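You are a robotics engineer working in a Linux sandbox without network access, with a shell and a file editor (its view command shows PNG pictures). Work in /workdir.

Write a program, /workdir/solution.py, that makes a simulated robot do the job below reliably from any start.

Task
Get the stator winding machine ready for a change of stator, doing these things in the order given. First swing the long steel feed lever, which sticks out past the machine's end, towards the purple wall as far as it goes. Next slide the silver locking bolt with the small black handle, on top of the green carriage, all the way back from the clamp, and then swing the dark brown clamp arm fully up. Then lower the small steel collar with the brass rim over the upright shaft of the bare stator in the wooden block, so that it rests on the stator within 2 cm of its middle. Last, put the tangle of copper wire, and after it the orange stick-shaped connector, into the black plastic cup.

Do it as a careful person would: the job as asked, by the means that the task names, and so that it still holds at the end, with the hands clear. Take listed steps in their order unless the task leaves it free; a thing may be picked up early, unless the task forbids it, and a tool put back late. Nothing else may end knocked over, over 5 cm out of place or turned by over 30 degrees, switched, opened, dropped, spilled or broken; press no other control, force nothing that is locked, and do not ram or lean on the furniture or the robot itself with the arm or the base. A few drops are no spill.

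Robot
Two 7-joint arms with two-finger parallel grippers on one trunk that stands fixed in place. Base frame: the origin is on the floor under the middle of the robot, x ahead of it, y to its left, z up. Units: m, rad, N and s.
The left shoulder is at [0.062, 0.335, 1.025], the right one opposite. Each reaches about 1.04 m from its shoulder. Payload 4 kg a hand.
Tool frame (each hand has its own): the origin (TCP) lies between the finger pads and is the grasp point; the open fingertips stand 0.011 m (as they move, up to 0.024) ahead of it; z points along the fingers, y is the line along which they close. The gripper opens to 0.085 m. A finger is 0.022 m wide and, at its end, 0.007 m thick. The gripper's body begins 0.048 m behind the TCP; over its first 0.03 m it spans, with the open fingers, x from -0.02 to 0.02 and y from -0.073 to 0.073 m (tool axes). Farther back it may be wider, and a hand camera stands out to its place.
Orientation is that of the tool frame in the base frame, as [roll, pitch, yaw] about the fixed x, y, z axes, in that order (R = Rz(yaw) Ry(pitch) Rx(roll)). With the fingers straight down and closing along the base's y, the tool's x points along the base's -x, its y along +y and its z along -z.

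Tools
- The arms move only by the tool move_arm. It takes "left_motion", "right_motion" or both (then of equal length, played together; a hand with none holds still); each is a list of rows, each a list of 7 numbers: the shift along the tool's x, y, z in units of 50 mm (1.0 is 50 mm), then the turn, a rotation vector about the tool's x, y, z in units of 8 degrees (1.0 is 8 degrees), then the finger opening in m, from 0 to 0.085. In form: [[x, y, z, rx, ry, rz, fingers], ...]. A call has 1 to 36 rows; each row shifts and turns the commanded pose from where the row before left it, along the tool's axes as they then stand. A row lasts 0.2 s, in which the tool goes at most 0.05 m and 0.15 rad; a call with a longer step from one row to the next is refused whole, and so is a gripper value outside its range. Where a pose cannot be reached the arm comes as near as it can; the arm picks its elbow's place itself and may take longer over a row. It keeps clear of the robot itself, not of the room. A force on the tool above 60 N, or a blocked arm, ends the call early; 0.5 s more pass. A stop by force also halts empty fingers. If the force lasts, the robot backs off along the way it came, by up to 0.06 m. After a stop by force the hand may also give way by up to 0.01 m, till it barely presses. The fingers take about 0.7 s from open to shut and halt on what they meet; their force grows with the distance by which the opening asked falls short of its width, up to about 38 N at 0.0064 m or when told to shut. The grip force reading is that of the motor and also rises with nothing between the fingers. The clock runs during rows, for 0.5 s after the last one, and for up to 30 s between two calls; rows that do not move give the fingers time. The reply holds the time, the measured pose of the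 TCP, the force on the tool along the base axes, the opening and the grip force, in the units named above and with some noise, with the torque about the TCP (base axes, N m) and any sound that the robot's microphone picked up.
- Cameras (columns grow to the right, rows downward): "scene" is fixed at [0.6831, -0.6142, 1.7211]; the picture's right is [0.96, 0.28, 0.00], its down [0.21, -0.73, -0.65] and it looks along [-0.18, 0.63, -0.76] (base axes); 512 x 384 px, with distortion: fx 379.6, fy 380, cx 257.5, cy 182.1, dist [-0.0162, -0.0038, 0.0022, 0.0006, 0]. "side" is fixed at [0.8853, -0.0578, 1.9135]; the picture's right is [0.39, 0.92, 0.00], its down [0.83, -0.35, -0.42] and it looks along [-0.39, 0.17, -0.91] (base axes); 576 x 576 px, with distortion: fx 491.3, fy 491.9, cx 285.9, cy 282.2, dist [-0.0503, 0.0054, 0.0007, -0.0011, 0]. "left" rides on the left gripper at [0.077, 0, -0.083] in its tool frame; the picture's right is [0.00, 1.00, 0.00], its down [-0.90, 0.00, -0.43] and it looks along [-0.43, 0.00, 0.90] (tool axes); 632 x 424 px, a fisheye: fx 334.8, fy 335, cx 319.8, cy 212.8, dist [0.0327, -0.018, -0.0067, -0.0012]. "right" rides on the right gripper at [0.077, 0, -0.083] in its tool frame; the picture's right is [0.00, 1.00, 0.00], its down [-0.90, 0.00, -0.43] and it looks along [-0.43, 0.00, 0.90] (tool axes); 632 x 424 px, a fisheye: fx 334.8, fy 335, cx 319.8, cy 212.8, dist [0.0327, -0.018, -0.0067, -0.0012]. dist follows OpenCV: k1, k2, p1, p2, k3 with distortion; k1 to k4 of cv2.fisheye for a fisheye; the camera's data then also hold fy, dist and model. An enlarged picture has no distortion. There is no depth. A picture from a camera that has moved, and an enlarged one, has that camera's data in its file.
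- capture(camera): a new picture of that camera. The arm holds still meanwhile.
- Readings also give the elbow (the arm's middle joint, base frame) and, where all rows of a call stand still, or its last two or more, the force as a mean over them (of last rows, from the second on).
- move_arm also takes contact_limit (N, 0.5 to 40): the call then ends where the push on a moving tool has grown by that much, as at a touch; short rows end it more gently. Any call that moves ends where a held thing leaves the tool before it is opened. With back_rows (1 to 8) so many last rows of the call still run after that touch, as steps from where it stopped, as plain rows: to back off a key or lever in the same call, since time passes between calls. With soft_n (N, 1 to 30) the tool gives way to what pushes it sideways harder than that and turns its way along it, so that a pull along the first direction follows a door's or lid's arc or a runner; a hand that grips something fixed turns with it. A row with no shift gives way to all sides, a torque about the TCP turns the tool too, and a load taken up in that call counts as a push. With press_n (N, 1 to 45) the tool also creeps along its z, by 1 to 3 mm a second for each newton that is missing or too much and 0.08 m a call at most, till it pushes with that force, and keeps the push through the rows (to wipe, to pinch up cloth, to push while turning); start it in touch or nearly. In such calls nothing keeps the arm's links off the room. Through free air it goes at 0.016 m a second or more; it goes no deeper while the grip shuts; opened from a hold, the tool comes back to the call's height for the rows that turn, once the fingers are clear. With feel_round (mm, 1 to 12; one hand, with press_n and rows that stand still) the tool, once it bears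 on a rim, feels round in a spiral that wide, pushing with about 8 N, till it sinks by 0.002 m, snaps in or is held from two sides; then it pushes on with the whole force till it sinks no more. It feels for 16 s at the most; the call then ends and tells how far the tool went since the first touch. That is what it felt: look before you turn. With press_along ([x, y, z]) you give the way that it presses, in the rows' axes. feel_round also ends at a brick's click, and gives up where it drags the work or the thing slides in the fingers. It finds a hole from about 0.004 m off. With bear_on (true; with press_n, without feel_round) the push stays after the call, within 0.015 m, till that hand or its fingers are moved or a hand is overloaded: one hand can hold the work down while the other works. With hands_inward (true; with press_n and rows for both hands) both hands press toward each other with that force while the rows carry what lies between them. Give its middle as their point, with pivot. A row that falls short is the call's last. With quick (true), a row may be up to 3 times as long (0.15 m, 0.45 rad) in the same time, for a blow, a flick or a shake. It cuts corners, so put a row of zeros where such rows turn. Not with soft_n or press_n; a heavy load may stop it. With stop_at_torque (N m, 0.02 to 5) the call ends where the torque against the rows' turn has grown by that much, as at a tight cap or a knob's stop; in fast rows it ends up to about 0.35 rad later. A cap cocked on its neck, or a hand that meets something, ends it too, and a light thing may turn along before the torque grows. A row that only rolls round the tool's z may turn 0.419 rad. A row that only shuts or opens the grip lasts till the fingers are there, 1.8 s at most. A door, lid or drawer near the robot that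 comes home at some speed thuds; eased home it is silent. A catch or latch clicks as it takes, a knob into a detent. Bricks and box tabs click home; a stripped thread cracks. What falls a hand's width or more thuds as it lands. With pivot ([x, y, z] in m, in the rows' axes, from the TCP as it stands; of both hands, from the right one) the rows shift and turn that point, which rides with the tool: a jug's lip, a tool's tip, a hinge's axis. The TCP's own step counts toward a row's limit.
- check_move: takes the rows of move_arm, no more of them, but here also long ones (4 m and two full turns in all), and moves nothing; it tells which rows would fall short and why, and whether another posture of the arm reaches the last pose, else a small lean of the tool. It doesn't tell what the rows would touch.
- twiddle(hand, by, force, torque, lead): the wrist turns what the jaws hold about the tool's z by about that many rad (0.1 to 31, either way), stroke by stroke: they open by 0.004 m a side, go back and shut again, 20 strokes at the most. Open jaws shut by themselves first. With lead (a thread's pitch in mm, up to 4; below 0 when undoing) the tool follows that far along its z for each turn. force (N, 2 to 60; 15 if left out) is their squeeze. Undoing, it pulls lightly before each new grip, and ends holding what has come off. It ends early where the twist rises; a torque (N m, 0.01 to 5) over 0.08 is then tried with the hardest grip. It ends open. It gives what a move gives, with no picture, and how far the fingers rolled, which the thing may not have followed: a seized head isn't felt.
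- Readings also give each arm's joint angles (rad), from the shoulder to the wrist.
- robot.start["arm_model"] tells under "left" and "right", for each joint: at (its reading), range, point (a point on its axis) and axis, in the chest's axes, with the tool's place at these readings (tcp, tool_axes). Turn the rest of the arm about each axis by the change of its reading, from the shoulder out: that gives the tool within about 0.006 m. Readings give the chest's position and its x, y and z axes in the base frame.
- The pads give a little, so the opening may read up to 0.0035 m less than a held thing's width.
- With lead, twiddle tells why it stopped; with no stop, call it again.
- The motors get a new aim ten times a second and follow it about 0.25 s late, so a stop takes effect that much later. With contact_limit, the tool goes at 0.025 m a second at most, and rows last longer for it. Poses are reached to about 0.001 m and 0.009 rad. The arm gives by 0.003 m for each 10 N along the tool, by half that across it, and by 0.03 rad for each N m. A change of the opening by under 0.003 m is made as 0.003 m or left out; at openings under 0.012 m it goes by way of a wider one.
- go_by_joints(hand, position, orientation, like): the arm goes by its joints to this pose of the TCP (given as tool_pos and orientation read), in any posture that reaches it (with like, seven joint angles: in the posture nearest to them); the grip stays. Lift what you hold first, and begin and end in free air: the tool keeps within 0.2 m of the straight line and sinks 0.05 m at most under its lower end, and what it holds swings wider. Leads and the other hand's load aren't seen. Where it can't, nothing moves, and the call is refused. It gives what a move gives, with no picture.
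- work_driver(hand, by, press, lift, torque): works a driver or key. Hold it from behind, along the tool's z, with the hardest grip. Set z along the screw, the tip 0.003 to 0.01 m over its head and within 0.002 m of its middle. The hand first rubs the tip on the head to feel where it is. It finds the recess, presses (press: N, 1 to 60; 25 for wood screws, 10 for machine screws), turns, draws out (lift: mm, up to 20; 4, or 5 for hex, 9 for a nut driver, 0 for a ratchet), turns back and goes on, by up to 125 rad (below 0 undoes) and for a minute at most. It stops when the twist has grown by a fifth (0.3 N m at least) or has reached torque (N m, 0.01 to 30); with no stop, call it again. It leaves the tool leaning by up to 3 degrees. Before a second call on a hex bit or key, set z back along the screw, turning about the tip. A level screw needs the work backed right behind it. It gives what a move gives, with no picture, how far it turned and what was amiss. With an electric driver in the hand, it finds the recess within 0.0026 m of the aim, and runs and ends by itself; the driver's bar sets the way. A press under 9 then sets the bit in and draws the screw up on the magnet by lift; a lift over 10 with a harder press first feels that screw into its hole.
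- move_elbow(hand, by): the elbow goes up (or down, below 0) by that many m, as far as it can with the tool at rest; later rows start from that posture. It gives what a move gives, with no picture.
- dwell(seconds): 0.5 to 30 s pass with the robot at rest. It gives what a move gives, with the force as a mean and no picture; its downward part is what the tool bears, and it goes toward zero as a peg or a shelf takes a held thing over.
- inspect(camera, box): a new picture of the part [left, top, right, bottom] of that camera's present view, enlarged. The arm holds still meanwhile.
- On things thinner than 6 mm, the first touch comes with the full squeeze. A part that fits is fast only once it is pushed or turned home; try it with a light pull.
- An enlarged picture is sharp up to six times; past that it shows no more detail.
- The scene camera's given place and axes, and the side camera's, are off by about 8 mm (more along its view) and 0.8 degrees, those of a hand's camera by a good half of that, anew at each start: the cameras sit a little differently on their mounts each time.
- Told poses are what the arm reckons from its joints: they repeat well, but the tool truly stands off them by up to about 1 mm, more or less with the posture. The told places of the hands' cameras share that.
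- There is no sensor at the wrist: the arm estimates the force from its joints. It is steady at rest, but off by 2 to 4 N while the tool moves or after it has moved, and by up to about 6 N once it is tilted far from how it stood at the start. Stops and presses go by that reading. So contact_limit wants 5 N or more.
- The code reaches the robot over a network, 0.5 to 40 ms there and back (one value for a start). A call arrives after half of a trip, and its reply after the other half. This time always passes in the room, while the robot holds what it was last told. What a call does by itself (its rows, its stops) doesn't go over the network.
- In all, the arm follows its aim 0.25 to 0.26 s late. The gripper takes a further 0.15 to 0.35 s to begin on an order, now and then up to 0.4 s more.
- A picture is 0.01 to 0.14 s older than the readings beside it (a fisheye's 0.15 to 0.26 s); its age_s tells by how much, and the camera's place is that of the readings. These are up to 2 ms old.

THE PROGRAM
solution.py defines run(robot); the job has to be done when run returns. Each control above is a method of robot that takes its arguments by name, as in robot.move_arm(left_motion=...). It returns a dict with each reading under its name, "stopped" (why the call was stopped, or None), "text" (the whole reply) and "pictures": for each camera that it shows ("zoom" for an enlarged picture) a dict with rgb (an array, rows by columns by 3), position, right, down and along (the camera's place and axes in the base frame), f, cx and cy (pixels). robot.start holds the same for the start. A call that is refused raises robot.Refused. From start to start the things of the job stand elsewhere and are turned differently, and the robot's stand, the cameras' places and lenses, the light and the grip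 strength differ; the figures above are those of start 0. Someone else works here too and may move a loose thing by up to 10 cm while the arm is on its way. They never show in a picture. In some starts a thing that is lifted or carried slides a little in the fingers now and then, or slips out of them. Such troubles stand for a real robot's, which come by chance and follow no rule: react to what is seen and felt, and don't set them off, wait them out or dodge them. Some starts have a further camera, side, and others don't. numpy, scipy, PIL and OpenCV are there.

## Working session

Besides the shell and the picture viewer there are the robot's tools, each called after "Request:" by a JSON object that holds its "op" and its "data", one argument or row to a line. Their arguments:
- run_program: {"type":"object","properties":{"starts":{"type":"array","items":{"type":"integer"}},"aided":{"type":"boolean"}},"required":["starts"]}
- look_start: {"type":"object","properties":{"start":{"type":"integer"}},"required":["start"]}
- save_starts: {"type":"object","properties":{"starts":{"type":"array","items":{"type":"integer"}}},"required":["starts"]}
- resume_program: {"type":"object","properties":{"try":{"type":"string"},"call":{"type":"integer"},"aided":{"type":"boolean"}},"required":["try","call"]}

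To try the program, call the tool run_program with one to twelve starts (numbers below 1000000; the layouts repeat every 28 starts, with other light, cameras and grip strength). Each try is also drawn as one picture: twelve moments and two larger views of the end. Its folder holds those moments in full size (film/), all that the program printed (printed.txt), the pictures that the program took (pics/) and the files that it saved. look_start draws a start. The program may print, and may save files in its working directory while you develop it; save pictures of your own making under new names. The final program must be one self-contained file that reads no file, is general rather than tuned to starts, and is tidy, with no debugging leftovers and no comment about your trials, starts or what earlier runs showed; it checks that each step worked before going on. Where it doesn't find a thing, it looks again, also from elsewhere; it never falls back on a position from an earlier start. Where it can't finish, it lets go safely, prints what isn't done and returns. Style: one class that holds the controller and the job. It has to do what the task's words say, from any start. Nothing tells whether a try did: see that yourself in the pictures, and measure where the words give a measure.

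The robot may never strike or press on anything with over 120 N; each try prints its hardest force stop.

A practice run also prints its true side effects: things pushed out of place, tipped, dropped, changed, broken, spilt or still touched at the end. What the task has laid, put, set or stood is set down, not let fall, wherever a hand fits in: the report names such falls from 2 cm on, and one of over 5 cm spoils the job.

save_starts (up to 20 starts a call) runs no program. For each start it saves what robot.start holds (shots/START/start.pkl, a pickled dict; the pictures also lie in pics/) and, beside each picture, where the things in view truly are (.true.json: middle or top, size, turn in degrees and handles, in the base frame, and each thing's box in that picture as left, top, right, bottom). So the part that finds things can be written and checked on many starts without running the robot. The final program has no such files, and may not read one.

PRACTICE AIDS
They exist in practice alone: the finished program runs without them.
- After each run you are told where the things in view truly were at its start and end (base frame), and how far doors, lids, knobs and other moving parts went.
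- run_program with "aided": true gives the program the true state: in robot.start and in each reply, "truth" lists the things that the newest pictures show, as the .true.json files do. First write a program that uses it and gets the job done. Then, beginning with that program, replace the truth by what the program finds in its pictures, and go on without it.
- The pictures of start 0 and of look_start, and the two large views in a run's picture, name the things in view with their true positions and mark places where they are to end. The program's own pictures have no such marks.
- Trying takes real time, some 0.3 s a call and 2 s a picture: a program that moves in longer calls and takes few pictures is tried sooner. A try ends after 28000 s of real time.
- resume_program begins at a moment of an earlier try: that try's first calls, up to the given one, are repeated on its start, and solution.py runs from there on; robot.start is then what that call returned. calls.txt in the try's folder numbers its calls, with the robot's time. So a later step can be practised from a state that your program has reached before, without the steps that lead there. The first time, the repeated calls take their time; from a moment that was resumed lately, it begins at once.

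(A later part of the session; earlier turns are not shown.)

```bash
cd /workdir && cat p_plan.py
```

```text
    # ----- The model of the workplace -----

    def to_base(self, points):
        return np.asarray(points, float) @ self.machine.axes.T + self.machine.origin

    def to_machine(self, points):
        return (points - self.machine.origin) @ self.machine.axes

    def moving_rods(self):
        """The lever, the bolt and the clamp as they stand now, as rods in the machine frame."""
        way = level(self.machine.lever)
        peg = BOLT_PEG - [self.machine.bolt, 0, 0]
        knob = clamp_peg(self.machine.clamp)
        hinge = np.array([CLAMP_HINGE[0], BOLT_PEG[1], CLAMP_HINGE[2]])
        return {"lever": [(0.06 * way + LEVER_HEIGHT * UP, LEVER_LENGTH * way + LEVER_HEIGHT * UP, LEVER_WIDTH / 2)],
                "bolt": [(peg - 0.015 * UP, peg + 0.006 * UP, 0.005),
                         (peg + [0, 0, -0.024], peg + [0.08, 0, -0.024], 0.007)],
                "clamp": [(knob - [0, 0.03, 0], knob, PEG_WIDTH / 2),
                          (hinge, hinge + 1.15 * (knob - CLAMP_HINGE), 0.009)]}

    def free_space(self, points, spare=(), sink=0.0):
        """How far points (base frame) are from everything known, but for the things to spare.
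        The bed is taken to lie lower by sink."""
        shape, points = points.shape[:-1], np.asfortranarray(points.reshape(-1, 3))
        local = np.asfortranarray(self.to_machine(points))
        gaps = [block_distance(local, bounds) for bounds in FIXED_BLOCKS]
        gaps += [rod_distance(local, *rod) for rod in FIXED_RODS]
        gaps.append(plate_distance(local @ turn((self.machine.lever - LEVER_IN) * UP), LEVER_PLATE, (0.068, 0.089)))
        gaps += [rod_distance(local, *rod) for name, rods in self.moving_rods().items()
                 if name not in spare for rod in rods]
        gaps.append(block_distance(local, BED + ((-BED_HEIGHT, 0.0),)) + np.broadcast_to(sink, shape).ravel())
        if "stator" not in self.things:
            gaps.append(block_distance(local, ((-0.32, 0.45), (-0.25, 0.35), (0.0, SHAFT_TOP + 0.015))))
        for name, thing in self.things.items():
            if name in spare:
                continue
            if name == "stator":
                half = STAND_SIZE / 2
                gaps.append(block_distance((points - thing.place - half[2] * UP) @ turn(thing.heading * UP),
                                           np.stack([-half, half], 1)))
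                gaps.append(drum_distance(points, thing.place + STAND_SIZE[2] * UP,
                                          STATOR_FACE + 0.004 - STAND_SIZE[2], (STATOR_RADIUS,) * 2))
                gaps.append(drum_distance(points, thing.place, SHAFT_TOP, (SHAFT_RADIUS,) * 2))
            elif name == "cup":
                gaps.append(drum_distance(points, thing.place, CUP_HEIGHT, (CUP_FOOT_RADIUS, CUP_RADIUS - 0.001), 0.002))
            elif name == "collar":
                gaps.append(drum_distance(points, thing.place - COLLAR_HEIGHT / 2 * UP, COLLAR_HEIGHT,
                                          (RIM_RADIUS, COLLAR_RADIUS)))
        return np.min(gaps, 0).reshape(shape)

    def clearance(self, poses, opening, spare=(), load=None):
        """The least gap between the hand (and its load, as balls) and its surroundings at poses."""
        balls = HAND_BALLS[np.round(1000 * np.broadcast_to(opening, len(poses))).astype(int)]
        may_touch = balls[..., 3] < 0.005
        if load is not None:
            balls = np.hstack([balls, np.tile(load, (len(poses), 1, 1))])
            may_touch = np.pad(may_touch, ((0, 0), (0, len(load))), constant_values=True)
        points = poses[:, None, :3] + balls[..., :3] @ np.swapaxes(axes_of(poses), 1, 2)
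        return (self.free_space(points, spare, ROOMY * may_touch) - balls[..., 3]).min(-1)

    def in_sight(self, cameras, points):
        """Whether nothing known hides points from cameras (cameras by points)."""
        probes = points[:, None] + unit(cameras[:, None] - points)[:, :, None] * np.geomspace(0.022, 0.22, 11)[:, None]
        return (self.free_space(probes) > 0.002).all(-1)

    def reach(self, hand, poses):
        """What the arm has to spare at poses, in metres; below zero they are out of its reach."""
        arm = self.arms[hand]
        along = axes_of(poses)[..., 2]
        span = poses[..., :3] - arm.wrist * along - arm.shoulder
        length, out = np.linalg.norm(span, axis=-1), np.linalg.norm(span[..., :2], axis=-1)
        bend = np.arccos(np.clip((length ** 2 + arm.fore ** 2 - arm.upper ** 2) / (2 * length * arm.fore), -1, 1))
        slope = np.arctan2(span[..., 2], out) - bend
        forearm = level(bearing(span)) * np.cos(slope)[..., None] + np.sin(slope)[..., None] * UP
        wrist_bend = np.arccos(np.clip((forearm * along).sum(-1), -1, 1))
        roll = np.abs(poses[..., 5] - bearing(span))
        across = -np.sign(arm.shoulder[1]) * bearing(span)
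        return np.min([arm.upper + arm.fore - 0.008 - length, 0.15 * (length - 0.29), 0.07 * (1.3 - across),
                       0.25 * (arm.bend_limit - 0.04 - wrist_bend), 0.07 * (wrist_bend - 0.15), 0.1 * (2.5 - roll),
                       out - arm.fore * np.cos(slope) - 0.04], 0)

    def route(self, hand, goal, opening, spare=(), load=None):
        """A short path with good clearance from where the hand is to a goal."""
        start, shoulder = self.aim[hand], self.arms[hand].shoulder
        ends = np.array([start, goal])
        inward = -level(bearing(ends[:, :3] - shoulder))
        aside = level(bearing(goal - start) + np.pi / 2)
        options = [[start, goal]]
        for height, pull, swerve in grid((0.0, 0.13, 0.17, 0.22, 0.27, 0.32), (0, 0.05, 0.12), (0, -0.08, 0.08)):
            rise = np.maximum(self.machine.origin[2] + height - ends[:, 2:3], 0)
            first, last = shifted(ends, rise * UP + pull * inward)
            options.append([start, first, shifted((first + last) / 2, swerve * aside), last, goal])
        options.sort(key=lambda stops: np.linalg.norm(np.diff(stops, axis=0)[:, :3], axis=1).sum())
        at_ends = self.clearance(ends, opening, spare, load) - 0.002
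        stretch = min(0.0, self.reach(hand, ends).min()) - 0.002
        best, best_lack = None, np.inf
        for stops in options:
            path = between(stops)
            if self.reach(hand, path).min() < stretch:
                continue
            from_ends = np.linalg.norm(path[:, None, :3] - ends[:, :3], axis=-1)
            wanted = np.minimum(0.025, (at_ends + 0.2 * from_ends).min(1))
            gaps = self.clearance(path, opening, spare, load)
            lack = (wanted - gaps).max()
            if lack <= 0:
                return stops[1:]
            if lack < best_lack and gaps.min() > min(0.004, at_ends.min()):
                best, best_lack = stops[1:], lack
        return best

    def choose(self, hand, build, bounds, name, load=None):
        """The cheapest way for a hand that deals with a thing. From numbers within bounds, build makes ways
        (rows of poses), their costs and their openings; want of reach and of clearance costs more."""
        def judge(numbers, bars):
            ways, costs, openings = build(*numbers.T)
            reach, gaps = self.reach(hand, ways).min(1), np.full(len(ways), ROOMY)
            costs = (costs + 0.15 * want(reach, 0.025) + want(reach, 0.002)
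                     + 0.0004 * np.abs(ways[:, 0, 5] - bearing(ways[:, 0, :3] - self.arms[hand].shoulder)))
            for poses in np.swapaxes(ways, 0, 1):
                alive = costs + cramp(gaps) < bars
                if alive.any():
                    gaps[alive] = np.minimum(gaps[alive], self.clearance(poses[alive], openings[alive], (name,), load))
            return costs + cramp(gaps), ways, openings, gaps, reach

        best = evolve(lambda numbers, bars: judge(numbers, bars)[0], bounds)
        cost, way, opening, gap, reach = (values[0] for values in judge(best[None], np.inf))
        if gap < -0.001 or reach < 0:
            return None
        return SimpleNamespace(hand=hand, way=way, opening=opening, cost=cost, gap=gap, numbers=best, pull=None)

    def body_of(self, name):
        """A small loose thing as three balls (base frame): x, y, z and radius."""
        thing = self.things[name]
        body = BODIES[thing.kind]
        way = level(thing.heading) if body.length else UP
        return np.column_stack([thing.place + np.outer(body.balls, way), np.full(3, body.radius)])

    def scrape(self, name, shifts):
        """The cost of a small loose thing's coming nearer to other things or to the edge of the bed,
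        along rows of shifts from its place."""
        body = self.body_of(name)
        room = (self.free_space(body[:, :3] + shifts[..., None, :], (name,), 1.0) - body[:, 3]).min(-1)
        margin = -block_distance(self.to_machine(self.things[name].place + shifts), BED + ((-1, 1),))
        risk = want(room, 0.005) + want(margin, 0.018) + 0.25 * want(margin, 0.035)
        return risk.max(1) - risk[:, 0]

    def plan_grasp(self, hand, name, courses=(0, 0), lengths=(0, 0)):
        """The best way for a hand to take a thing: poses from the grip back to free air.
        With bounds for a pull, the thing is taken to be drawn over the bed first."""
        thing = self.things[name]
        body, top = BODIES[thing.kind], 2 * KINDS[thing.kind].middle
        leeway = np.ptp(body.bounds[2:], axis=1)

        def build(course, length, side, askew, tilt, floor, ahead, play, *retreat):
            pull, facing = length[:, None] * level(course), np.floor(side * body.sides) * 2 * np.pi / body.sides
            if body.length:
                width = body.width * np.abs(np.cos(facing + askew)) + body.length * np.abs(np.sin(facing + askew))
            else:
                width, facing, askew = np.full(len(side), body.width), facing + askew, 0
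            axes = leaning(thing.heading + facing + askew, tilt)
            poses = pose_of(thing.place + pull - top / 2 * UP + pad_stance(axes, body.width, floor, top)
                            + ahead[:, None] * level(thing.heading + facing), axes)
            shifts, oddness = retreating(poses[:, 5], tilt, *retreat)
            journey = np.hstack([pull[:, None] * np.linspace(0, 0.8, 5)[:, None], pull[:, None] + shifts])
            costs = (0.005 * np.abs(tilt - body.tilt) + 0.4 * (width - body.width) + 0.6 * want(play, 0.011)
                     + 0.004 * (floor - body.bounds[2][0]) / leeway[0] + 0.008 * np.abs(ahead) / max(leeway[1], 0.012)
                     + 0.04 * length + oddness + 2 * self.scrape(name, journey) + 0.006 * repeats(poses, self.shunned))
            return shifted(poses[:, None], shifts), costs, width + play

        plan = self.choose(hand, build, [courses, lengths, (0, 1), *body.bounds, (0.006, 0.011), *RETREAT_BOUNDS], name)
        if plan and any(lengths):
            plan.pull = plan.numbers[1] * level(plan.numbers[0])
        return plan

    def plan_drag(self, hand, name, grasp):
        """The best way for a fingertip to draw a thing over the bed, all or part of the way that a later grasp needs."""
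        thing = self.things[name]
        top, far = thing.place + KINDS[thing.kind].middle * UP, np.linalg.norm(grasp.pull)

        def pull_of(length, swerve):
            return length[..., None] * level(bearing(grasp.pull) + swerve * np.abs(swerve))

        def build(length, swerve, heading, tilt, spin, opening, ahead, *retreat):
            pulls, axes = pull_of(length, swerve)[:, None] * np.linspace(0, 1, 4)[:, None], leaning(heading, tilt, spin)
            poses = pose_of(top + ahead[:, None] * level(thing.heading) + pressing_stance(axes, opening), axes)
            shifts, oddness = retreating(heading, tilt, *retreat)
            costs = (grasp.cost + 0.004 + 0.12 * np.linalg.norm(grasp.pull - pulls[:, -1], axis=1) + 2 * self.scrape(name, pulls)
                     + 0.001 * tilt + 0.03 * np.abs(opening) + 0.3 * np.maximum(opening * axes[:, 2, 1], 0)
                     + 0.1 * np.abs(ahead) + oddness / 2 + 0.006 * repeats(poses, self.shunned))
            shifts = np.hstack([pulls[:, :1], shifts + HOVER * UP, pulls[:, 1:], pulls[:, -1:] + HOVER * UP])
            return shifted(poses[:, None], shifts), costs, np.abs(opening)

        plan = self.choose(hand, build, [(min(far, 0.015), far), (-0.8, 0.8), (-4, 4), (0, 1.45), (-1.9, 1.9),
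                                         (-FULL_OPEN, FULL_OPEN), BODIES[thing.kind].spots, *RETREAT_BOUNDS], name)
        if plan:
            plan.pull, plan.way = pull_of(*plan.numbers[:2]), plan.way[:-4]
        return plan

    def hold_on(self, name, hand, pose, width):
        """How a thing lies in a hand that grips it at a pose: its middle and its balls in the tool frame,
        and the tool's axes with which it is the right way up."""
        thing, axes, balls = self.things[name], axes_of(pose), self.body_of(name)
        balls[:, :3] = (balls[:, :3] - pose[:3]) @ axes * [1, 0, 1]
        righting = turn(FALLEN_TILT * (thing.kind == "fallen collar") * axes[:, 1])
        return SimpleNamespace(name=name, kind=thing.kind, hand=hand, width=width, axes=righting @ axes, balls=balls,
                               centre=(thing.place - pose[:3]) @ axes * [1, 0, 1])

    def plan_take(self, name):
        """The best grip of either hand that also serves to deliver the thing; or a drag, if that is better."""
        plans = [plan for plan in (self.plan_grasp(hand, name) for hand in HANDS) if plan]
        deliver = self.plan_seat if name == "collar" else self.plan_drop
        for plan in plans:
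            delivery = deliver(self.hold_on(name, plan.hand, plan.way[0], BODIES[name].width))
            plan.cost += 0.5 * delivery.cost if delivery else 0.05
        for courses, enough in zip([(-4, 4), *np.radians([(0, 90), (90, 180), (180, 270), (270, 360)])], (0.012, *4 * [0.02])):
            if plans and cheapest(plans).cost < enough:
                break
            grasp = cheapest(self.plan_grasp(hand, name, courses, (0.01, 0.11)) for hand in HANDS)
            if grasp and (not plans or grasp.cost + 0.006 < cheapest(plans).cost):
                plans += filter(None, (self.plan_drag(hand, name, grasp) for hand in HANDS))
        return cheapest(plans)

    def plan_seat(self, held):
        """The best way to bring the held collar down the shaft: poses from its seat to over the shaft,
        and two from which the camera sees the shaft's top ahead of the collar."""
        back = 0.02 + 0.035 * np.arccos(-held.axes[2, 2])

        def build(yaw):
            axes = turn(yaw[:, None] * UP) @ held.axes
            seats = pose_of(self.things["stator"].place + (HUB_TOP + COLLAR_HEIGHT / 2) * UP - axes @ held.centre, axes)
            ways = shifted(seats[:, None], np.outer([0, 0.03, 0.06] + 3 * [SHAFT_TOP - HUB_TOP + 0.02], UP))
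            ways[:, 4:, :3] += np.array([[-back, 0.028], [-back, -0.028]]) @ np.stack([level(seats[:, 5]), axes[..., 1]], 1)
            return ways, np.zeros(len(yaw)), np.full(len(yaw), 0.04)

        return self.choose(held.hand, build, [(-4, 4)], held.name)

    def plan_drop(self, held):
        """The best way to lay the held thing in the cup: poses from the cup's floor to over its rim."""
        cup, across = self.things["cup"].place, held.axes[:, 1]
        balls = np.vstack([held.balls, hand_balls(held.width + 0.01)[:12]])
        filling = WIRE_SIZE[2] * (held.name == "connector")

        def build(yaw, pitch, roll, x, y, over):
            axes = (turn(yaw[:, None] * UP) @ turn(pitch[:, None] * across)
                    @ turn(roll[:, None] * np.cross(UP, across)) @ held.axes)
            lowest = ((balls[:, :3] @ np.swapaxes(axes, 1, 2))[..., 2] - balls[:, 3]).min(1)
            middle = axes @ held.balls[1, :3]
            places = cup + np.column_stack([x - middle[:, 0], y - middle[:, 1], CUP_FLOOR + filling + over - lowest])
            costs = 0.2 * (over + middle[:, 2] - lowest - held.balls[1, 3]) + 0.06 * np.hypot(x, y)
            return (shifted(pose_of(places, axes)[:, None], np.outer([0, 0.02, 0.045, 0.07], UP)),
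                    costs + 0.001 * (np.abs(roll) + np.abs(pitch)), np.full(len(yaw), held.width + 0.01))

        return self.choose(held.hand, build, [(-4, 4), (-1.1, 1.1), (-0.3, 0.3), (-0.012, 0.012), (-0.012, 0.012),
                                              (0.002, 0.02)], held.name, held.balls)
```

```bash
cd /workdir && cat p_job.py
```

```text
    # ----- The machine's handles -----

    def operate(self, name, work):
        """Work a moving part of the machine until it is seen at its far stop."""
        part = PARTS[name]
        for attempt in range(6):
            self.get_ready(part.hand)
            work(attempt)
            self.look_at_part(name)
            if getattr(self.machine, name) > part.stop - part.slack:
                setattr(self.machine, name, part.stop)
                return
        raise RuntimeError(f"the {name} doesn't go to its stop")

    def straddle(self, hand, name, pose, back, width):
        """Put the fingers round a handle, coming from some way back; tells whether they feel it."""
        if not self.travel(hand, shifted(pose, back), (name,)):
            return False
        self.fingers(hand, width + 0.024)
        return self.move(hand, [pose], contact_limit=12) and abs(self.fingers(hand, 0) - width) < 0.004

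    def leave(self, hand, opening, back):
        """Open the fingers and draw the hand back."""
        self.fingers(hand, opening)
        self.aim[hand] = self.measured(hand)
        self.move(hand, [shifted(self.aim[hand], back)])

    def push_handle(self, hand, name, way, back, width, limit):
        """Push a handle, which lies loosely between the fingers, along a way to its stop."""
        if self.straddle(hand, name, way[0], back, width):
            self.fingers(hand, width + 0.005)
            self.move(hand, way[1:], pushing=True, contact_limit=limit)
            setattr(self.machine, name, PARTS[name].stop)
        self.leave(hand, width + 0.028, back)

    def swing_lever(self, attempt):
        angles = np.linspace(self.machine.lever, LEVER_OUT + 0.05, 16)
        way = pose_of(self.to_base(LEVER_GRIP * level(angles) + (LEVER_HEIGHT + 0.008) * UP),
                      self.machine.axes @ leaning(angles - np.pi, 0.0))
        self.push_handle("right", "lever", way, 0.07 * UP, LEVER_WIDTH, min(20 + 6 * attempt, 38))

    def slide_bolt(self, attempt):
        views = self.look_at_part("bolt")
        self.fit_machine(views, bed_shape() + lever_shape(self.machine.lever) + bolt_shape(self.machine.bolt)
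                         + clamp_shape(self.machine.clamp), 0)
        axes = self.machine.axes @ leaning(-np.pi / 2, 0.96)
        slides = np.array([self.machine.bolt, BOLT_TRAVEL + 0.012])
        way = pose_of(self.to_base(BOLT_PEG + [0, 0.011, 0.013] - slides[:, None] * [1, 0, 0]), axes)
        self.push_handle("left", "bolt", way, -0.055 * axes[:, 2], 0.01, min(20 + 6 * attempt, 38))

    def raise_clamp(self, attempt):
        """Swing the clamp up by its peg. Its catch can be too stiff for the stretched arm: then a short flick frees it."""
        caught = self.machine.clamp < CLAMP_DOWN + 0.15
        angles = np.linspace(CLAMP_DOWN if caught else self.machine.clamp, CLAMP_UP + 0.18, 24)
        rolls = np.maximum(angles - CLAMP_CATCH, CLAMP_DOWN) - np.pi / 2
        axes = self.machine.axes @ turn(rolls[:, None] * [0, -1, 0]) @ leaning(-np.pi / 2, np.pi / 2)
        bulge = 1 + np.interp(angles - CLAMP_DOWN, (0, CLAMP_CATCH, 2 * CLAMP_CATCH), (0, 0.06, 0))
        way = pose_of(self.to_base(CLAMP_HINGE + bulge[:, None] * (clamp_peg(angles) - CLAMP_HINGE)), axes)
        aloof, back = self.to_base([0.22, 0.33, 0.33]), 0.06 * self.machine.axes[:, 1]
        self.travel("left", pose_of(aloof, self.machine.axes @ leaning(-np.pi / 2, 0.96)))
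        self.change_posture("left", pose_of(aloof, axes[0]), ELBOW_OUT)
        if caught and attempt:
            if self.straddle("left", "clamp", way[0], back, PEG_WIDTH):
                self.fingers("left", 0.036)
                low, high = (pose_of(way[0, :3] + self.machine.axes @ [-0.15 * rise, 0, rise],
                                     self.machine.axes @ turn([0, -CLAMP_DOWN, 0])
                                     @ leaning(-np.pi / 2, np.pi / 2 + 1.5 * rise, -np.pi / 2))
                             for rise in (-0.01, min(0.05 + 0.01 * attempt, 0.08)))
                self.move("left", [low])
                self.move("left", [high], step=0.12, quick=True)
            self.leave("left", 0.04, back)
        else:
            self.push_handle("left", "clamp", way, back, PEG_WIDTH, 38)
        self.move("left", [pose_of(aloof, axes_of(self.aim["left"]))])
        self.change_posture("left", self.rest_pose("left"), ELBOW_UP)

    # ----- The loose things -----

    def watch(self, name, plan, stage):
        """Look from a stage of a plan's way whether the thing is still in place, and set the way right by
        a little. If it has moved further, the hand draws back."""
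        planned, view = self.things[name].place, self.snap(plan.hand)
        if not self.in_sight(view.place[None], planned[None]).all():
            return True
        if self.confirm(view, name):
            change = self.things[name].place - planned
            way = shifted(plan.way, change)
            if (np.linalg.norm(change) < 0.005
                    and self.clearance(way, plan.opening, (name,)).min() > min(plan.gap, 0.002) - 0.002):
                plan.way = way
                return True
        self.move(plan.hand, plan.way[stage:])
        return False

    def drag(self, name, plan):
        """Set the shut fingers on a thing and draw it over the bed."""
        hand = plan.hand
        self.fingers(hand, 0)
        if self.move(hand, plan.way[-2:0:-1], contact_limit=10):
            self.move(hand, [plan.way[0], shifted(plan.way[0], -0.006 * UP)], contact_limit=6)
        if self.state["stopped"] and np.linalg.norm(self.aim[hand][:3] - plan.way[0, :3]) < 0.006:
            self.move(hand, [shifted(self.aim[hand], plan.pull)], step=0.004)
            self.things[name].place = self.things[name].place + plan.pull
            self.move(hand, [shifted(self.aim[hand], 0.008 * UP)])
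            self.move(hand, [shifted(plan.way[0], 0.008 * UP)])
        self.move(hand, plan.way[1:])

    def take(self, name):
        """Try once to take a thing, or to draw it to where it can be taken; tells whether it is in the hand."""
        plan, kind = self.plan_take(name), self.things[name].kind
        if not plan:
            self.forget(name)
            return False
        hand = plan.hand
        self.get_ready(hand)
        self.fingers(hand, max(plan.opening + 0.004, 0.028))
        arrived = self.travel(hand, plan.way[-1], (name,))
        if arrived and not self.watch(name, plan, 4):
            return False
        self.shunned.append(plan.way[0])
        if not arrived:
            return False
        if plan.pull is not None:
            self.drag(name, plan)
            return False
        self.fingers(hand, plan.opening)
        if self.move(hand, plan.way[3:1:-1], contact_limit=10):
            if not self.watch(name, plan, 2):
                return False
            self.move(hand, plan.way[1::-1], contact_limit=10)
        short = np.linalg.norm(self.aim[hand][:3] - plan.way[0, :3])
        width = self.fingers(hand, 0) if short < 0.6 * KINDS[kind].middle else 0.0
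        if 0.7 * BODIES[kind].width < width < plan.opening - 0.003:
            self.held = self.hold_on(name, hand, self.measured(hand), width)
            self.held.way = plan.way
        else:
            self.fingers(hand, plan.opening)
        self.forget(name)
        self.move(hand, plan.way[1 + (short > 0.015) + (short > 0.03):], step=0.015)
        return bool(self.held) and self.holding()

    def holding(self):
        """Whether the thing is still in the hand; if it isn't, the hand opens and the thing counts as lost there."""
        hand = self.held.hand
        self.state = self.robot.dwell(seconds=0.5)
        if self.state[f"{hand}_opening"] > 0.5 * self.held.width:
            return True
        self.lost_at[self.held.name], self.held = self.measured(hand)[:3], None
        self.fingers(hand, 0.05)
        return False

    def let_go(self, opening, way):
        """Open the hand that holds a thing, note the thing as lying there, and go along a way."""
        held, pose = self.held, self.measured(self.held.hand)
        self.fingers(held.hand, opening)
        self.held = None
        self.things[held.name] = SimpleNamespace(kind=held.kind, place=pose[:3] + axes_of(pose) @ held.centre, heading=pose[5])
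        self.move(held.hand, way)

    def put_back(self):
        """Set the held thing down where it was taken or, if there is no way there, right under the hand."""
        held, way = self.held, self.held.way
        if not self.travel(held.hand, way[-1]):
            pose = self.aim[held.hand]
            way = shifted(pose, np.outer([way[0, 2] - pose[2], 0], UP))
        self.move(held.hand, way[-2::-1], contact_limit=8)
        self.let_go(held.width + 0.011, way[1:])
        self.forget(held.name)

    def sight_shaft(self, poses):
        """From two poses by the shaft, measure the shaft's top and the collar in the hand.
        Returns the pose that sets the collar on the shaft's top, or None if that isn't seen."""
        held, expected = self.held, self.things["stator"].place + SHAFT_TOP * UP
        views = [self.snap(held.hand) for pose in poses if self.travel(held.hand, pose)]
        if len(views) < 2:
            return None
        top, quality = self.fit_rings(views, shaft_shape(), expected, [0.001] * 3)
        if quality < 0.35:
            self.forget("stator")
            return None
        seeming = (top[2] - expected[2]) * UP
        offsets = [self.fit_rings([view], held_collar_shape(), view.tool[:3] + axes_of(view.tool) @ held.centre + seeming,
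                                  [0.001, 0.001, 0])[0] - view.tool[:3] for view in views]
        return np.append(top + COLLAR_HEIGHT / 2 * UP - np.mean(offsets, 0), views[0].tool[3:])

    def thread_collar(self, onto):
        """Tap the collar on the shaft's top, at the likeliest places first, until it passes over it."""
        hand, hover = self.held.hand, 0.006
        spots = grid(*[np.arange(-0.004, 0.0041, 0.0002)] * 2, (0,))
        fits = np.linalg.norm(spots[:, None] - spots, axis=-1) < 0.00045
        chance = (1 + (spots ** 2).sum(1) / 0.001 ** 2) ** -2
        for _ in range(40):
            aim = shifted(onto, spots[np.argmax(fits @ chance)])
            self.move(hand, [shifted(aim, hover * UP)] * 2)
            self.move(hand, [shifted(aim, -0.016 * UP)], step=0.003, contact_limit=7)
            miss = self.measured(hand)[:3] - onto[:3]
            if self.state[f"{hand}_opening"] < 0.5 * self.held.width or miss[2] < -0.011:
                return self.holding()
            chance[np.linalg.norm((spots - miss)[:, :2], axis=1) < 0.00045] *= 0.15
            hover = miss[2] + 0.005
            self.move(hand, [shifted(self.aim[hand], 0.005 * UP)])
        return False

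    def seat_collar(self):
        """Try once to bring the held collar down the shaft; tells whether it was left resting there."""
        hand, depth = self.held.hand, SHAFT_TOP - HUB_TOP
        plan = self.plan_seat(self.held)
        onto = self.sight_shaft(plan.way[-2:]) if plan else None
        if not self.holding() or onto is None:
            return False
        self.move(hand, [shifted(onto, 0.02 * UP)])
        if self.thread_collar(onto):
            for limit in (8, 14, 20):
                self.move(hand, [shifted(self.aim[hand], (onto[2] - depth - 0.008 - self.aim[hand][2]) * UP)],
                          contact_limit=limit)
                if self.aim[hand][2] < onto[2] - depth + 0.012:
                    self.let_go(0.045, [shifted(self.aim[hand], (depth + 0.02) * UP)])
                    return True
        self.move(hand, [shifted(self.aim[hand], (onto[2] + 0.02 - self.aim[hand][2]) * UP)], step=0.015)
        return False

    def collar_is_on(self):
        """Whether the collar is seen round the foot of the shaft."""
        seat = self.things["stator"].place + (HUB_TOP + COLLAR_HEIGHT / 2) * UP
        for hand in HANDS:
            views = self.look(hand, seat + 0.01 * UP, 2, (0.2, 0.24))
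            if self.fit_rings(views, collar_shape("brown"), seat, [0.001, 0.001, 0])[1] > 0.15:
                return True
        return False

    def fit_collar(self):
        self.shunned = []
        for _ in range(14):
            self.whereabouts("stator")
            self.whereabouts("collar")
            if not self.take("collar"):
                continue
            self.seat_collar()
            if self.held:
                self.put_back()
            elif self.collar_is_on():
                return
            self.things.pop("collar", None)
        raise RuntimeError("the collar doesn't go onto the shaft")

    def lay_in_cup(self):
        """Try once to lay the held thing in the cup, and look where it then is."""
        hand, name = self.held.hand, self.held.name
        for _ in range(4):
            if "cup" not in self.things and not self.find([self.snap(hand)], "cup", (0.0,)):
                break
            cup = self.things["cup"].place
            plan = self.plan_drop(self.held)
            arrived = plan and self.travel(hand, plan.way[-1])
            if not self.holding():
                return
            if arrived and self.confirm(self.snap(hand), "cup") and np.linalg.norm(self.things["cup"].place - cup) < 0.003:
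                way = shifted(plan.way, self.things["cup"].place - cup)
                self.move(hand, way[-2::-1], contact_limit=8)
                if not self.holding():
                    self.move(hand, way[1:])
                    return
                if self.aim[hand][2] < way[0, 2] + 0.015:
                    self.let_go(plan.opening, way[1:])
                    self.forget(name)
                    self.find(self.look(hand, cup + 0.015 * UP, 2, (0.2, 0.24)), name, IN_CUP)
                    return
                self.move(hand, way[-1:])
        self.put_back()

    def put_in_cup(self, name):
        self.shunned = []
        for _ in range(14):
            self.whereabouts("cup")
            if self.in_cup(self.whereabouts(name).place):
                return
            if self.take(name):
                self.lay_in_cup()
        raise RuntimeError(f"the {name} doesn't get into the cup")

    # ----- The job -----

    def run(self):
        steps = [("find the machine", self.survey),
                 ("swing the feed lever", lambda: self.operate("lever", self.swing_lever)),
                 ("slide the locking bolt back", lambda: self.operate("bolt", self.slide_bolt)),
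                 ("swing the clamp arm up", lambda: self.operate("clamp", self.raise_clamp)),
                 ("lower the collar onto the stator", self.fit_collar),
                 ("put the wire in the cup", lambda: self.put_in_cup("wire")),
                 ("put the connector in the cup", lambda: self.put_in_cup("connector"))]
        try:
            while steps:
                steps[0][1]()
                del steps[0]
        except (RuntimeError, self.robot.Refused) as trouble:
            print(f"Stopped: {trouble}. Not done: {'; '.join(words for words, _ in steps)}.")
            if self.held:
                self.put_back()
        for hand in HANDS:
            self.rest(hand)
```

```bash
cd /workdir && cat p_move.py p_find.py p_init.py
```

```text
    # ----- Moving -----

    def measured(self, hand):
        axes = Rotation.from_euler("xyz", self.state[f"{hand}_orientation"]).as_matrix()
        pose = pose_of(np.array(self.state[f"{hand}_tool_pos"]), axes)
        out = bearing(pose[:3] - self.arms[hand].shoulder)
        pose[5] = out + wrap(pose[5] - out)
        return pose

    def move(self, hand, stops, step=0.035, pushing=False, **options):
        """Take a hand through poses, and tell whether nothing stopped it. With pushing, the next
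        move starts from the pose asked for and not from the one reached."""
        path = between([self.aim[hand], *stops], step, 0.44 if options.get("quick") else 0.1)
        axes = axes_of(path)
        shifts = np.einsum("ni,nij->nj", np.diff(path[:, :3], axis=0), axes[:-1])
        turns = Rotation.from_matrix(np.swapaxes(axes[:-1], 1, 2) @ axes[1:]).as_rotvec()
        rows = np.column_stack([shifts / ROW_SHIFT, turns / ROW_TURN, np.full(len(shifts), self.grip[hand])])
        for part in np.array_split(rows, -(-len(rows) // MOST_ROWS)):
            self.state = self.robot.move_arm(**{f"{hand}_motion": part.tolist()}, **options)
            if self.state["stopped"]:
                break
        reached = self.measured(hand)
        arrived = not self.state["stopped"] and (pushing or np.linalg.norm((reached - path[-1]) * POSE_WEIGHTS) < 0.008)
        self.aim[hand] = path[-1] if pushing and arrived else reached
        return arrived

    def change_posture(self, hand, goal, posture):
        """Take a hand to a pose by its joints, with the arm as near to a posture as may be."""
        try:
            self.state = self.robot.go_by_joints(
                hand=hand, position=goal[:3].tolist(), like=posture,
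                orientation=Rotation.from_matrix(axes_of(goal)).as_euler("xyz").tolist())
        except self.robot.Refused:
            return False
        self.aim[hand] = self.measured(hand)
        return not self.state["stopped"]

    def fingers(self, hand, opening):
        """Set the fingers and tell the opening that they come to."""
        self.grip[hand] = float(np.clip(opening, 0, FULL_OPEN))
        self.state = self.robot.move_arm(**{f"{hand}_motion": [[0] * 6 + [self.grip[hand]]] * 3})
        return self.state[f"{hand}_opening"]

    def bulk(self, hand):
        """A hand's opening, and its load as balls."""
        return (self.held.width, self.held.balls) if self.held and self.held.hand == hand else (self.grip[hand], None)

    def travel(self, hand, goal, spare=()):
        """Take a hand to a pose through free air."""
        opening, load = self.bulk(hand)
        stops = self.route(hand, goal, opening, spare, load)
        return stops is not None and self.move(hand, stops, step=0.035 if load is None else 0.025)

    def rest_pose(self, hand):
        """A pose high up and as far to the side as the room allows."""
        shoulder = self.arms[hand].shoulder
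        outward = np.sign(shoulder[1]) * np.radians(np.arange(20, -21, -5))
        poses = pose_of(shoulder + 0.45 * level(outward) + 0.18 * UP, leaning(outward, 0.15))
        return poses[np.argmax(np.minimum(self.clearance(poses, FULL_OPEN), 0.07))]

    def wound_up(self, hand):
        """Whether an arm's wrist has come near to its limits, or has gone over to its other side."""
        twist, bend, roll = self.state[f"{hand}_joint angles"][4:]
        return abs(twist) > 2.2 or bend < 0.1 or abs(roll) > 2.9

    def rest(self, hand):
        """Take a hand out of the way, and give its arm the usual posture."""
        goal = self.rest_pose(hand)
        if np.linalg.norm(self.aim[hand][:3] - goal[:3]) > 0.01:
            self.travel(hand, goal)
        if self.wound_up(hand) and self.clearance(self.aim[hand][None], FULL_OPEN)[0] > 0.03:
            self.change_posture(hand, goal, ELBOW_UP)

    def get_ready(self, hand):
        """Take the other hand out of this one's way, and unwind this one."""
        self.rest(HANDS[1 - HANDS.index(hand)])
        if self.wound_up(hand):
            self.rest(hand)

    # ----- Looking -----

    def view_in(self, reply, hand):
        view = view_of(reply["pictures"][hand], self.measured(hand), self.state[f"{hand}_opening"])
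        seat_view(view, self.mount[hand])
        return view

    def snap(self, hand):
        """A settled picture from a hand's camera."""
        self.state = self.robot.dwell(seconds=0.5)
        return self.view_in(self.robot.capture(camera=hand), hand)

    def vantages(self, hand, target, count, distances, spread):
        """Well spread poses from which a hand's camera has a clear sight of a point or, with a spread,
        of all the places that far around it."""
        out = bearing(target - self.arms[hand].shoulder)
        swing, tilts = (75, (10, 30, 50, 65, 80)) if spread else (45, (10, 25, 40, 55))
        heading, tilt, spin, distance = grid(out + np.radians(np.arange(-swing, swing + 1, 15)), np.radians(tilts),
                                             np.radians([-50, 0, 50]), distances).T
        axes = leaning(heading, tilt, spin)
        poses = pose_of(target - distance[:, None] * (axes @ CLEAR_SIGHT) - axes @ CAMERA_PLACE, axes)
        poses = poses[self.reach(hand, poses) > 0.01]
        poses = poses[self.clearance(poses, self.grip[hand]) > 0.03]
        if not len(poses):
            return []
        cameras = poses[:, :3] + axes_of(poses) @ CAMERA_PLACE
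        places = target + spread * grid(np.linspace(-1, 1, 7), np.linspace(-1, 1, 7), (0,)) if spread else target[None]
        sights = self.in_sight(cameras, places)
        marks = np.column_stack([unit(cameras - target), 0.5 * poses[:, 5]])
        cost = 2 * np.linalg.norm(cameras - target, axis=1)
        liking, wanted, chosen = -np.linalg.norm(marks - marks.mean(0), axis=1), np.ones(len(places)), []
        while len(chosen) < count:
            news = sights @ wanted
            chosen.append(np.argmax(liking - cost + 2 * news / (news.max() + 1e-9)))
            wanted[sights[chosen[-1]]] *= 0.3
            cost[chosen[-1]] = np.inf
            liking = np.linalg.norm(marks[:, None] - marks[chosen], axis=-1).min(1)
        return min(itertools.permutations(poses[np.unique(chosen)]),
                   key=lambda way: np.linalg.norm(np.diff([self.aim[hand], *way], axis=0) * POSE_WEIGHTS, axis=1).sum())

    def look(self, hand, target, count, distances=(0.3, 0.36, 0.42), spread=0.0):
        """Pictures of a point from several sides."""
        self.get_ready(hand)
        poses = self.vantages(hand, target, count, distances, spread)
        return [self.snap(hand) for pose in poses if self.travel(hand, pose)] or [self.snap(hand)]

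    # ----- Finding -----

    def set_machine(self, x, y, heading):
        self.machine.origin, self.machine.axes = np.array([x, y, BED_HEIGHT]), turn(heading * UP)

    def guess_machine(self, views):
        """Place the machine roughly, by its green outline; tells how much of the green that explains."""
        pixels = grid(np.arange(10, 630, 14), np.arange(10, 420, 14))
        votes = np.hstack([likeness(tints_at(view, pixels[None])[0], "green") - 0.4 for view in views])
        rays = np.vstack([sight_lines(view, pixels) @ view.axes.T for view in views])
        eyes = np.repeat([view.place for view in views], len(pixels), 0)
        eyes, rays, votes = (array[np.isfinite(votes)][::-(-len(views) // 2)] for array in (eyes, rays, votes))
        body = np.array([(BED[0][0], 1.2), BED[1], (-BED_HEIGHT, 0.0)]).T

        def score(options, _=None):
            axes = turn(options[:, 2:] * UP)
            starts = (eyes - (options * [1, 1, 0] + BED_HEIGHT * UP)[:, None]) @ axes
            cuts = (body[:, None, None] - starts) / (rays @ axes)
            return (np.maximum(cuts.min(0).max(-1), 0) < cuts.max(0).min(-1)) @ votes

        options = grid(np.arange(0.3, 1.1, 0.15), np.arange(-0.6, 0.7, 0.15), np.radians(np.arange(-90, 91, 15)))
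        options = np.array([climb(score, start, (0.08, 0.08, 0.15), range(5))
                            for start in options[np.argsort(-score(options))[:4]]])
        self.set_machine(*options[np.argmax(score(options))])
        return score(options).max() / (np.maximum(votes, 0).sum() + 50)

    def fit_machine(self, views, shape, span):
        """Place the machine so that a shape (machine frame) fits the views; tells how well it does."""
        def score(options, reach):
            return showing(views, shape, options * [1, 1, 0] + BED_HEIGHT * UP,
                           turn(options[:, 2:] * UP), reach).mean(0)

        steps = np.array([0.008, 0.008, 0.025])
        options = [*self.machine.origin[:2], bearing(self.machine.axes[:, 0])] + grid(*[range(-span, span + 1)] * 3) * steps
        best = climb(score, options[np.argmax(score(options, 10))], steps / 2, (6, 3, 2, 1.2, 1.2))
        self.set_machine(*best)
        return score(best[None], 1.2)[0]

    def survey(self):
        """Find the machine, calibrate the hand cameras on it, and find what lies on it."""
        overview = [self.view_in(self.state, hand) for hand in HANDS]
        seen = {hand: [] for hand in HANDS}
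        for heading in (None, 0.0, 0.6, -0.6):
            for hand in HANDS if heading is not None else ():
                self.move(hand, [pose_of(self.arms[hand].shoulder + [0.35, 0, 0.3], leaning(heading, 0.6))])
                overview.append(self.snap(hand))
            if self.guess_machine(overview) < 0.35:
                continue
            for hand in HANDS:
                self.change_posture(hand, self.rest_pose(hand), ELBOW_UP) or self.rest(hand)
            for hand, spot in zip(HANDS, ((0.14, 0.16, 0.04), (-0.02, 0.07, 0.1))):
                seen[hand] += self.look(hand, self.to_base(spot), 5)
                self.mount[hand] = fit_mount(seen[hand])
            views = seen["left"] + seen["right"]
            if self.fit_machine(views, bed_shape() + lever_shape(self.machine.lever), 3) > 0.25:
                break
            self.rest("right")
        else:
            raise RuntimeError("the machine can't be made out")
        self.machine.lever = self.read_part(views, "lever")[0]
        for name in THINGS:
            self.find(views, name, (0.0,))
        for name in THINGS[:2]:
            self.whereabouts(name)

    def read_part(self, views, name):
        """The setting at which a moving part of the machine shows best, and how well it shows."""
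        part = PARTS[name]
        scores = [showing(views, part.shape_at(setting), self.machine.origin[None], self.machine.axes[None], 3).mean()
                  for setting in part.settings]
        return part.settings[np.argmax(scores)], max(scores)

    def look_at_part(self, name):
        """Look how a moving part of the machine stands, and return the pictures."""
        part, views = PARTS[name], []
        for distances in ((0.22, 0.26), (0.3, 0.34), (0.18, 0.2)):
            views += self.look(part.hand, self.to_base(part.spot), 2, distances)
            setting, quality = self.read_part(views, name)
            if quality > 0.22:
                break
        setattr(self.machine, name, setting)
        return views

    def fit_thing(self, views, kind, near, span):
        """The best fit of a kind of loose thing within some span of a place, at the height of that place."""
        known = KINDS[kind]

        def score(options, reach, shape=known.shape):
            return better_half(showing(views, shape, options[:, :3], turn(options[:, 3:] * UP), reach))

        step = 0.002 + 0.1 * known.size
        offsets = np.arange(-(span // step), span // step + 1) * step
        options = grid(near[0] + offsets, near[1] + offsets, near[2:], known.headings)
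        coarse = step * views[0].focal[0] / np.mean([np.linalg.norm(view.place - near) for view in views]) + 2
        steps = np.array([step / 2, step / 2, 0, 0.12 * (len(known.headings) > 1)])
        best = climb(score, options[np.argmax(score(options, coarse))], steps, (0.7 * coarse, 3, 2, 2))
        options = best + known.turns[:, None] * [0, 0, 0, 1]
        heading = options[np.argmax(score(options, 2, known.detail)), 3] if known.detail else best[3]
        return SimpleNamespace(kind=kind, place=best[:3], heading=heading,
                               quality=score(best[None], 0.5 * coarse)[0] / known.enough)

    def paint_spots(self, views, kind, support, count):
        """Places over the bed, at the level of a support, where the views agree on a thing's paint."""
        known, step = KINDS[kind], 0.003
        u, v = np.meshgrid(*[np.arange(low - 0.02, high + 0.02, step) for low, high in BED])
        points = self.to_base(np.stack([u, v, np.full_like(u, support + known.paint_height)], -1))
        paints = np.nan_to_num([likeness(tints_at(view, project(view, points)), known.paint) for view in views])
        paint = (paints.mean(0) + better_half(paints)) / 2
        blobs = ndimage.gaussian_filter(paint, known.size / step) - ndimage.gaussian_filter(paint, 2 * known.size / step)
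        peaks = blobs == ndimage.maximum_filter(blobs, 5)
        return points[peaks][np.argsort(-blobs[peaks])[:count]] + (known.middle - known.paint_height) * UP

    def find(self, views, name, supports):
        """Find a loose thing anywhere over the bed, at the level of one of some supports; tells whether it did."""
        fits = [self.fit_thing(views, kind, spot, 0.8 * KINDS[kind].size)
                for kind in KINDS if kind.endswith(name) for support in supports
                for spot in self.paint_spots(views, kind, support, 8 if name in BODIES else 3)]
        fits = [fit for fit in fits if self.convinces(name, fit)]
        if fits:
            self.things[name] = max(fits, key=lambda fit: fit.quality)
        return bool(fits)

    def convinces(self, name, fit):
        """Whether a fit is good enough, something would bear the thing there, and nothing else be there."""
        if name not in BODIES:
            return fit.quality > 1
        if self.in_cup(fit.place):
            return fit.quality > 0.8
        others = [thing.place for other, thing in self.things.items() if other != name and other in BODIES]
        return (fit.quality > 1 and -0.003 < self.free_space(fit.place, (name,)) < KINDS[fit.kind].middle + 0.008
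                and all(np.linalg.norm(fit.place - other) > 0.024 for other in others))

    def in_cup(self, place):
        cup = self.things.get("cup")
        return bool(cup and np.linalg.norm((place - cup.place)[:2]) < CUP_FOOT_RADIUS
                    and place[2] < cup.place[2] + CUP_HEIGHT)

    def whereabouts(self, name):
        """A loose thing's place and heading; if they aren't known it is looked for, first where it last was."""
        spots = [self.to_base(spot) for spot in ((0.17, 0.17, 0.02), (-0.03, 0.09, 0.02), (0.2, -0.03, 0.02))]
        if name in self.lost_at:
            spots.insert(0, self.lost_at[name] * [1, 1, 0] + (BED_HEIGHT + 0.012) * UP)
        for spot, hand in itertools.product(spots, HANDS):
            if name not in self.things:
                views = self.look(hand, spot, 4, (0.25, 0.32), spread=0.09)
                if not self.find(views, name, (0.0,)) and name in BODIES:
                    self.find(views, name, OFF_THE_BED)
        if name not in self.things:
            raise RuntimeError(f"the {name} can't be found")
        return self.things[name]

    def forget(self, name):
        self.lost_at[name] = self.things.pop(name).place

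    def confirm(self, view, name):
        """Bring a loose thing's place up to date from one picture, or forget it if it isn't there."""
        fit = self.fit_thing([view], self.things[name].kind, self.things[name].place, 0.012)
        if fit.quality < 0.75:
            self.forget(name)
            return False
        if name == "connector" and np.cos(fit.heading - self.things[name].heading) < 0:
            fit.heading += np.pi
        self.things[name] = fit
        return True

    def fit_rings(self, views, shape, near, steps):
        """The place near another at which a small round shape fits views best, and how well it does."""
        def score(options, reach):
            return showing(views, shape, options, np.tile(np.eye(3), (len(options), 1, 1)), reach).mean(0)

        options = near + grid(*[range(-4, 5)] * 2, (0,)) * 0.0015
        best = climb(score, options[np.argmax(score(options, 5))], steps, (3, 2, 1.2, 1.2))
        return best, score(best[None], 2)[0]


class StatorChange:
    """The robot's controller and the job."""

    def __init__(self, robot):
        self.robot = robot
        self.state = robot.start
        self.arms = {hand: self.read_arm(hand) for hand in HANDS}
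        self.aim = {hand: self.measured(hand) for hand in HANDS}
        self.grip = dict.fromkeys(HANDS, FULL_OPEN)
        self.mount = {hand: np.zeros(6) for hand in HANDS}
        self.machine = SimpleNamespace(origin=None, axes=None, lever=LEVER_IN, bolt=0.0, clamp=CLAMP_DOWN)
        self.things = {}
        self.lost_at = {}
        self.shunned = []
        self.held = None

    def read_arm(self, hand):
        model = self.state["arm_model"][hand]
        joints = np.array(model["point"])
        upper, fore, wrist = np.linalg.norm(np.diff([*joints[1::2], model["tcp"]], axis=0), axis=1)
        return SimpleNamespace(shoulder=joints[1] + self.state["chest position"], upper=upper, fore=fore,
                               wrist=wrist, bend_limit=model["range"][5][1])
```

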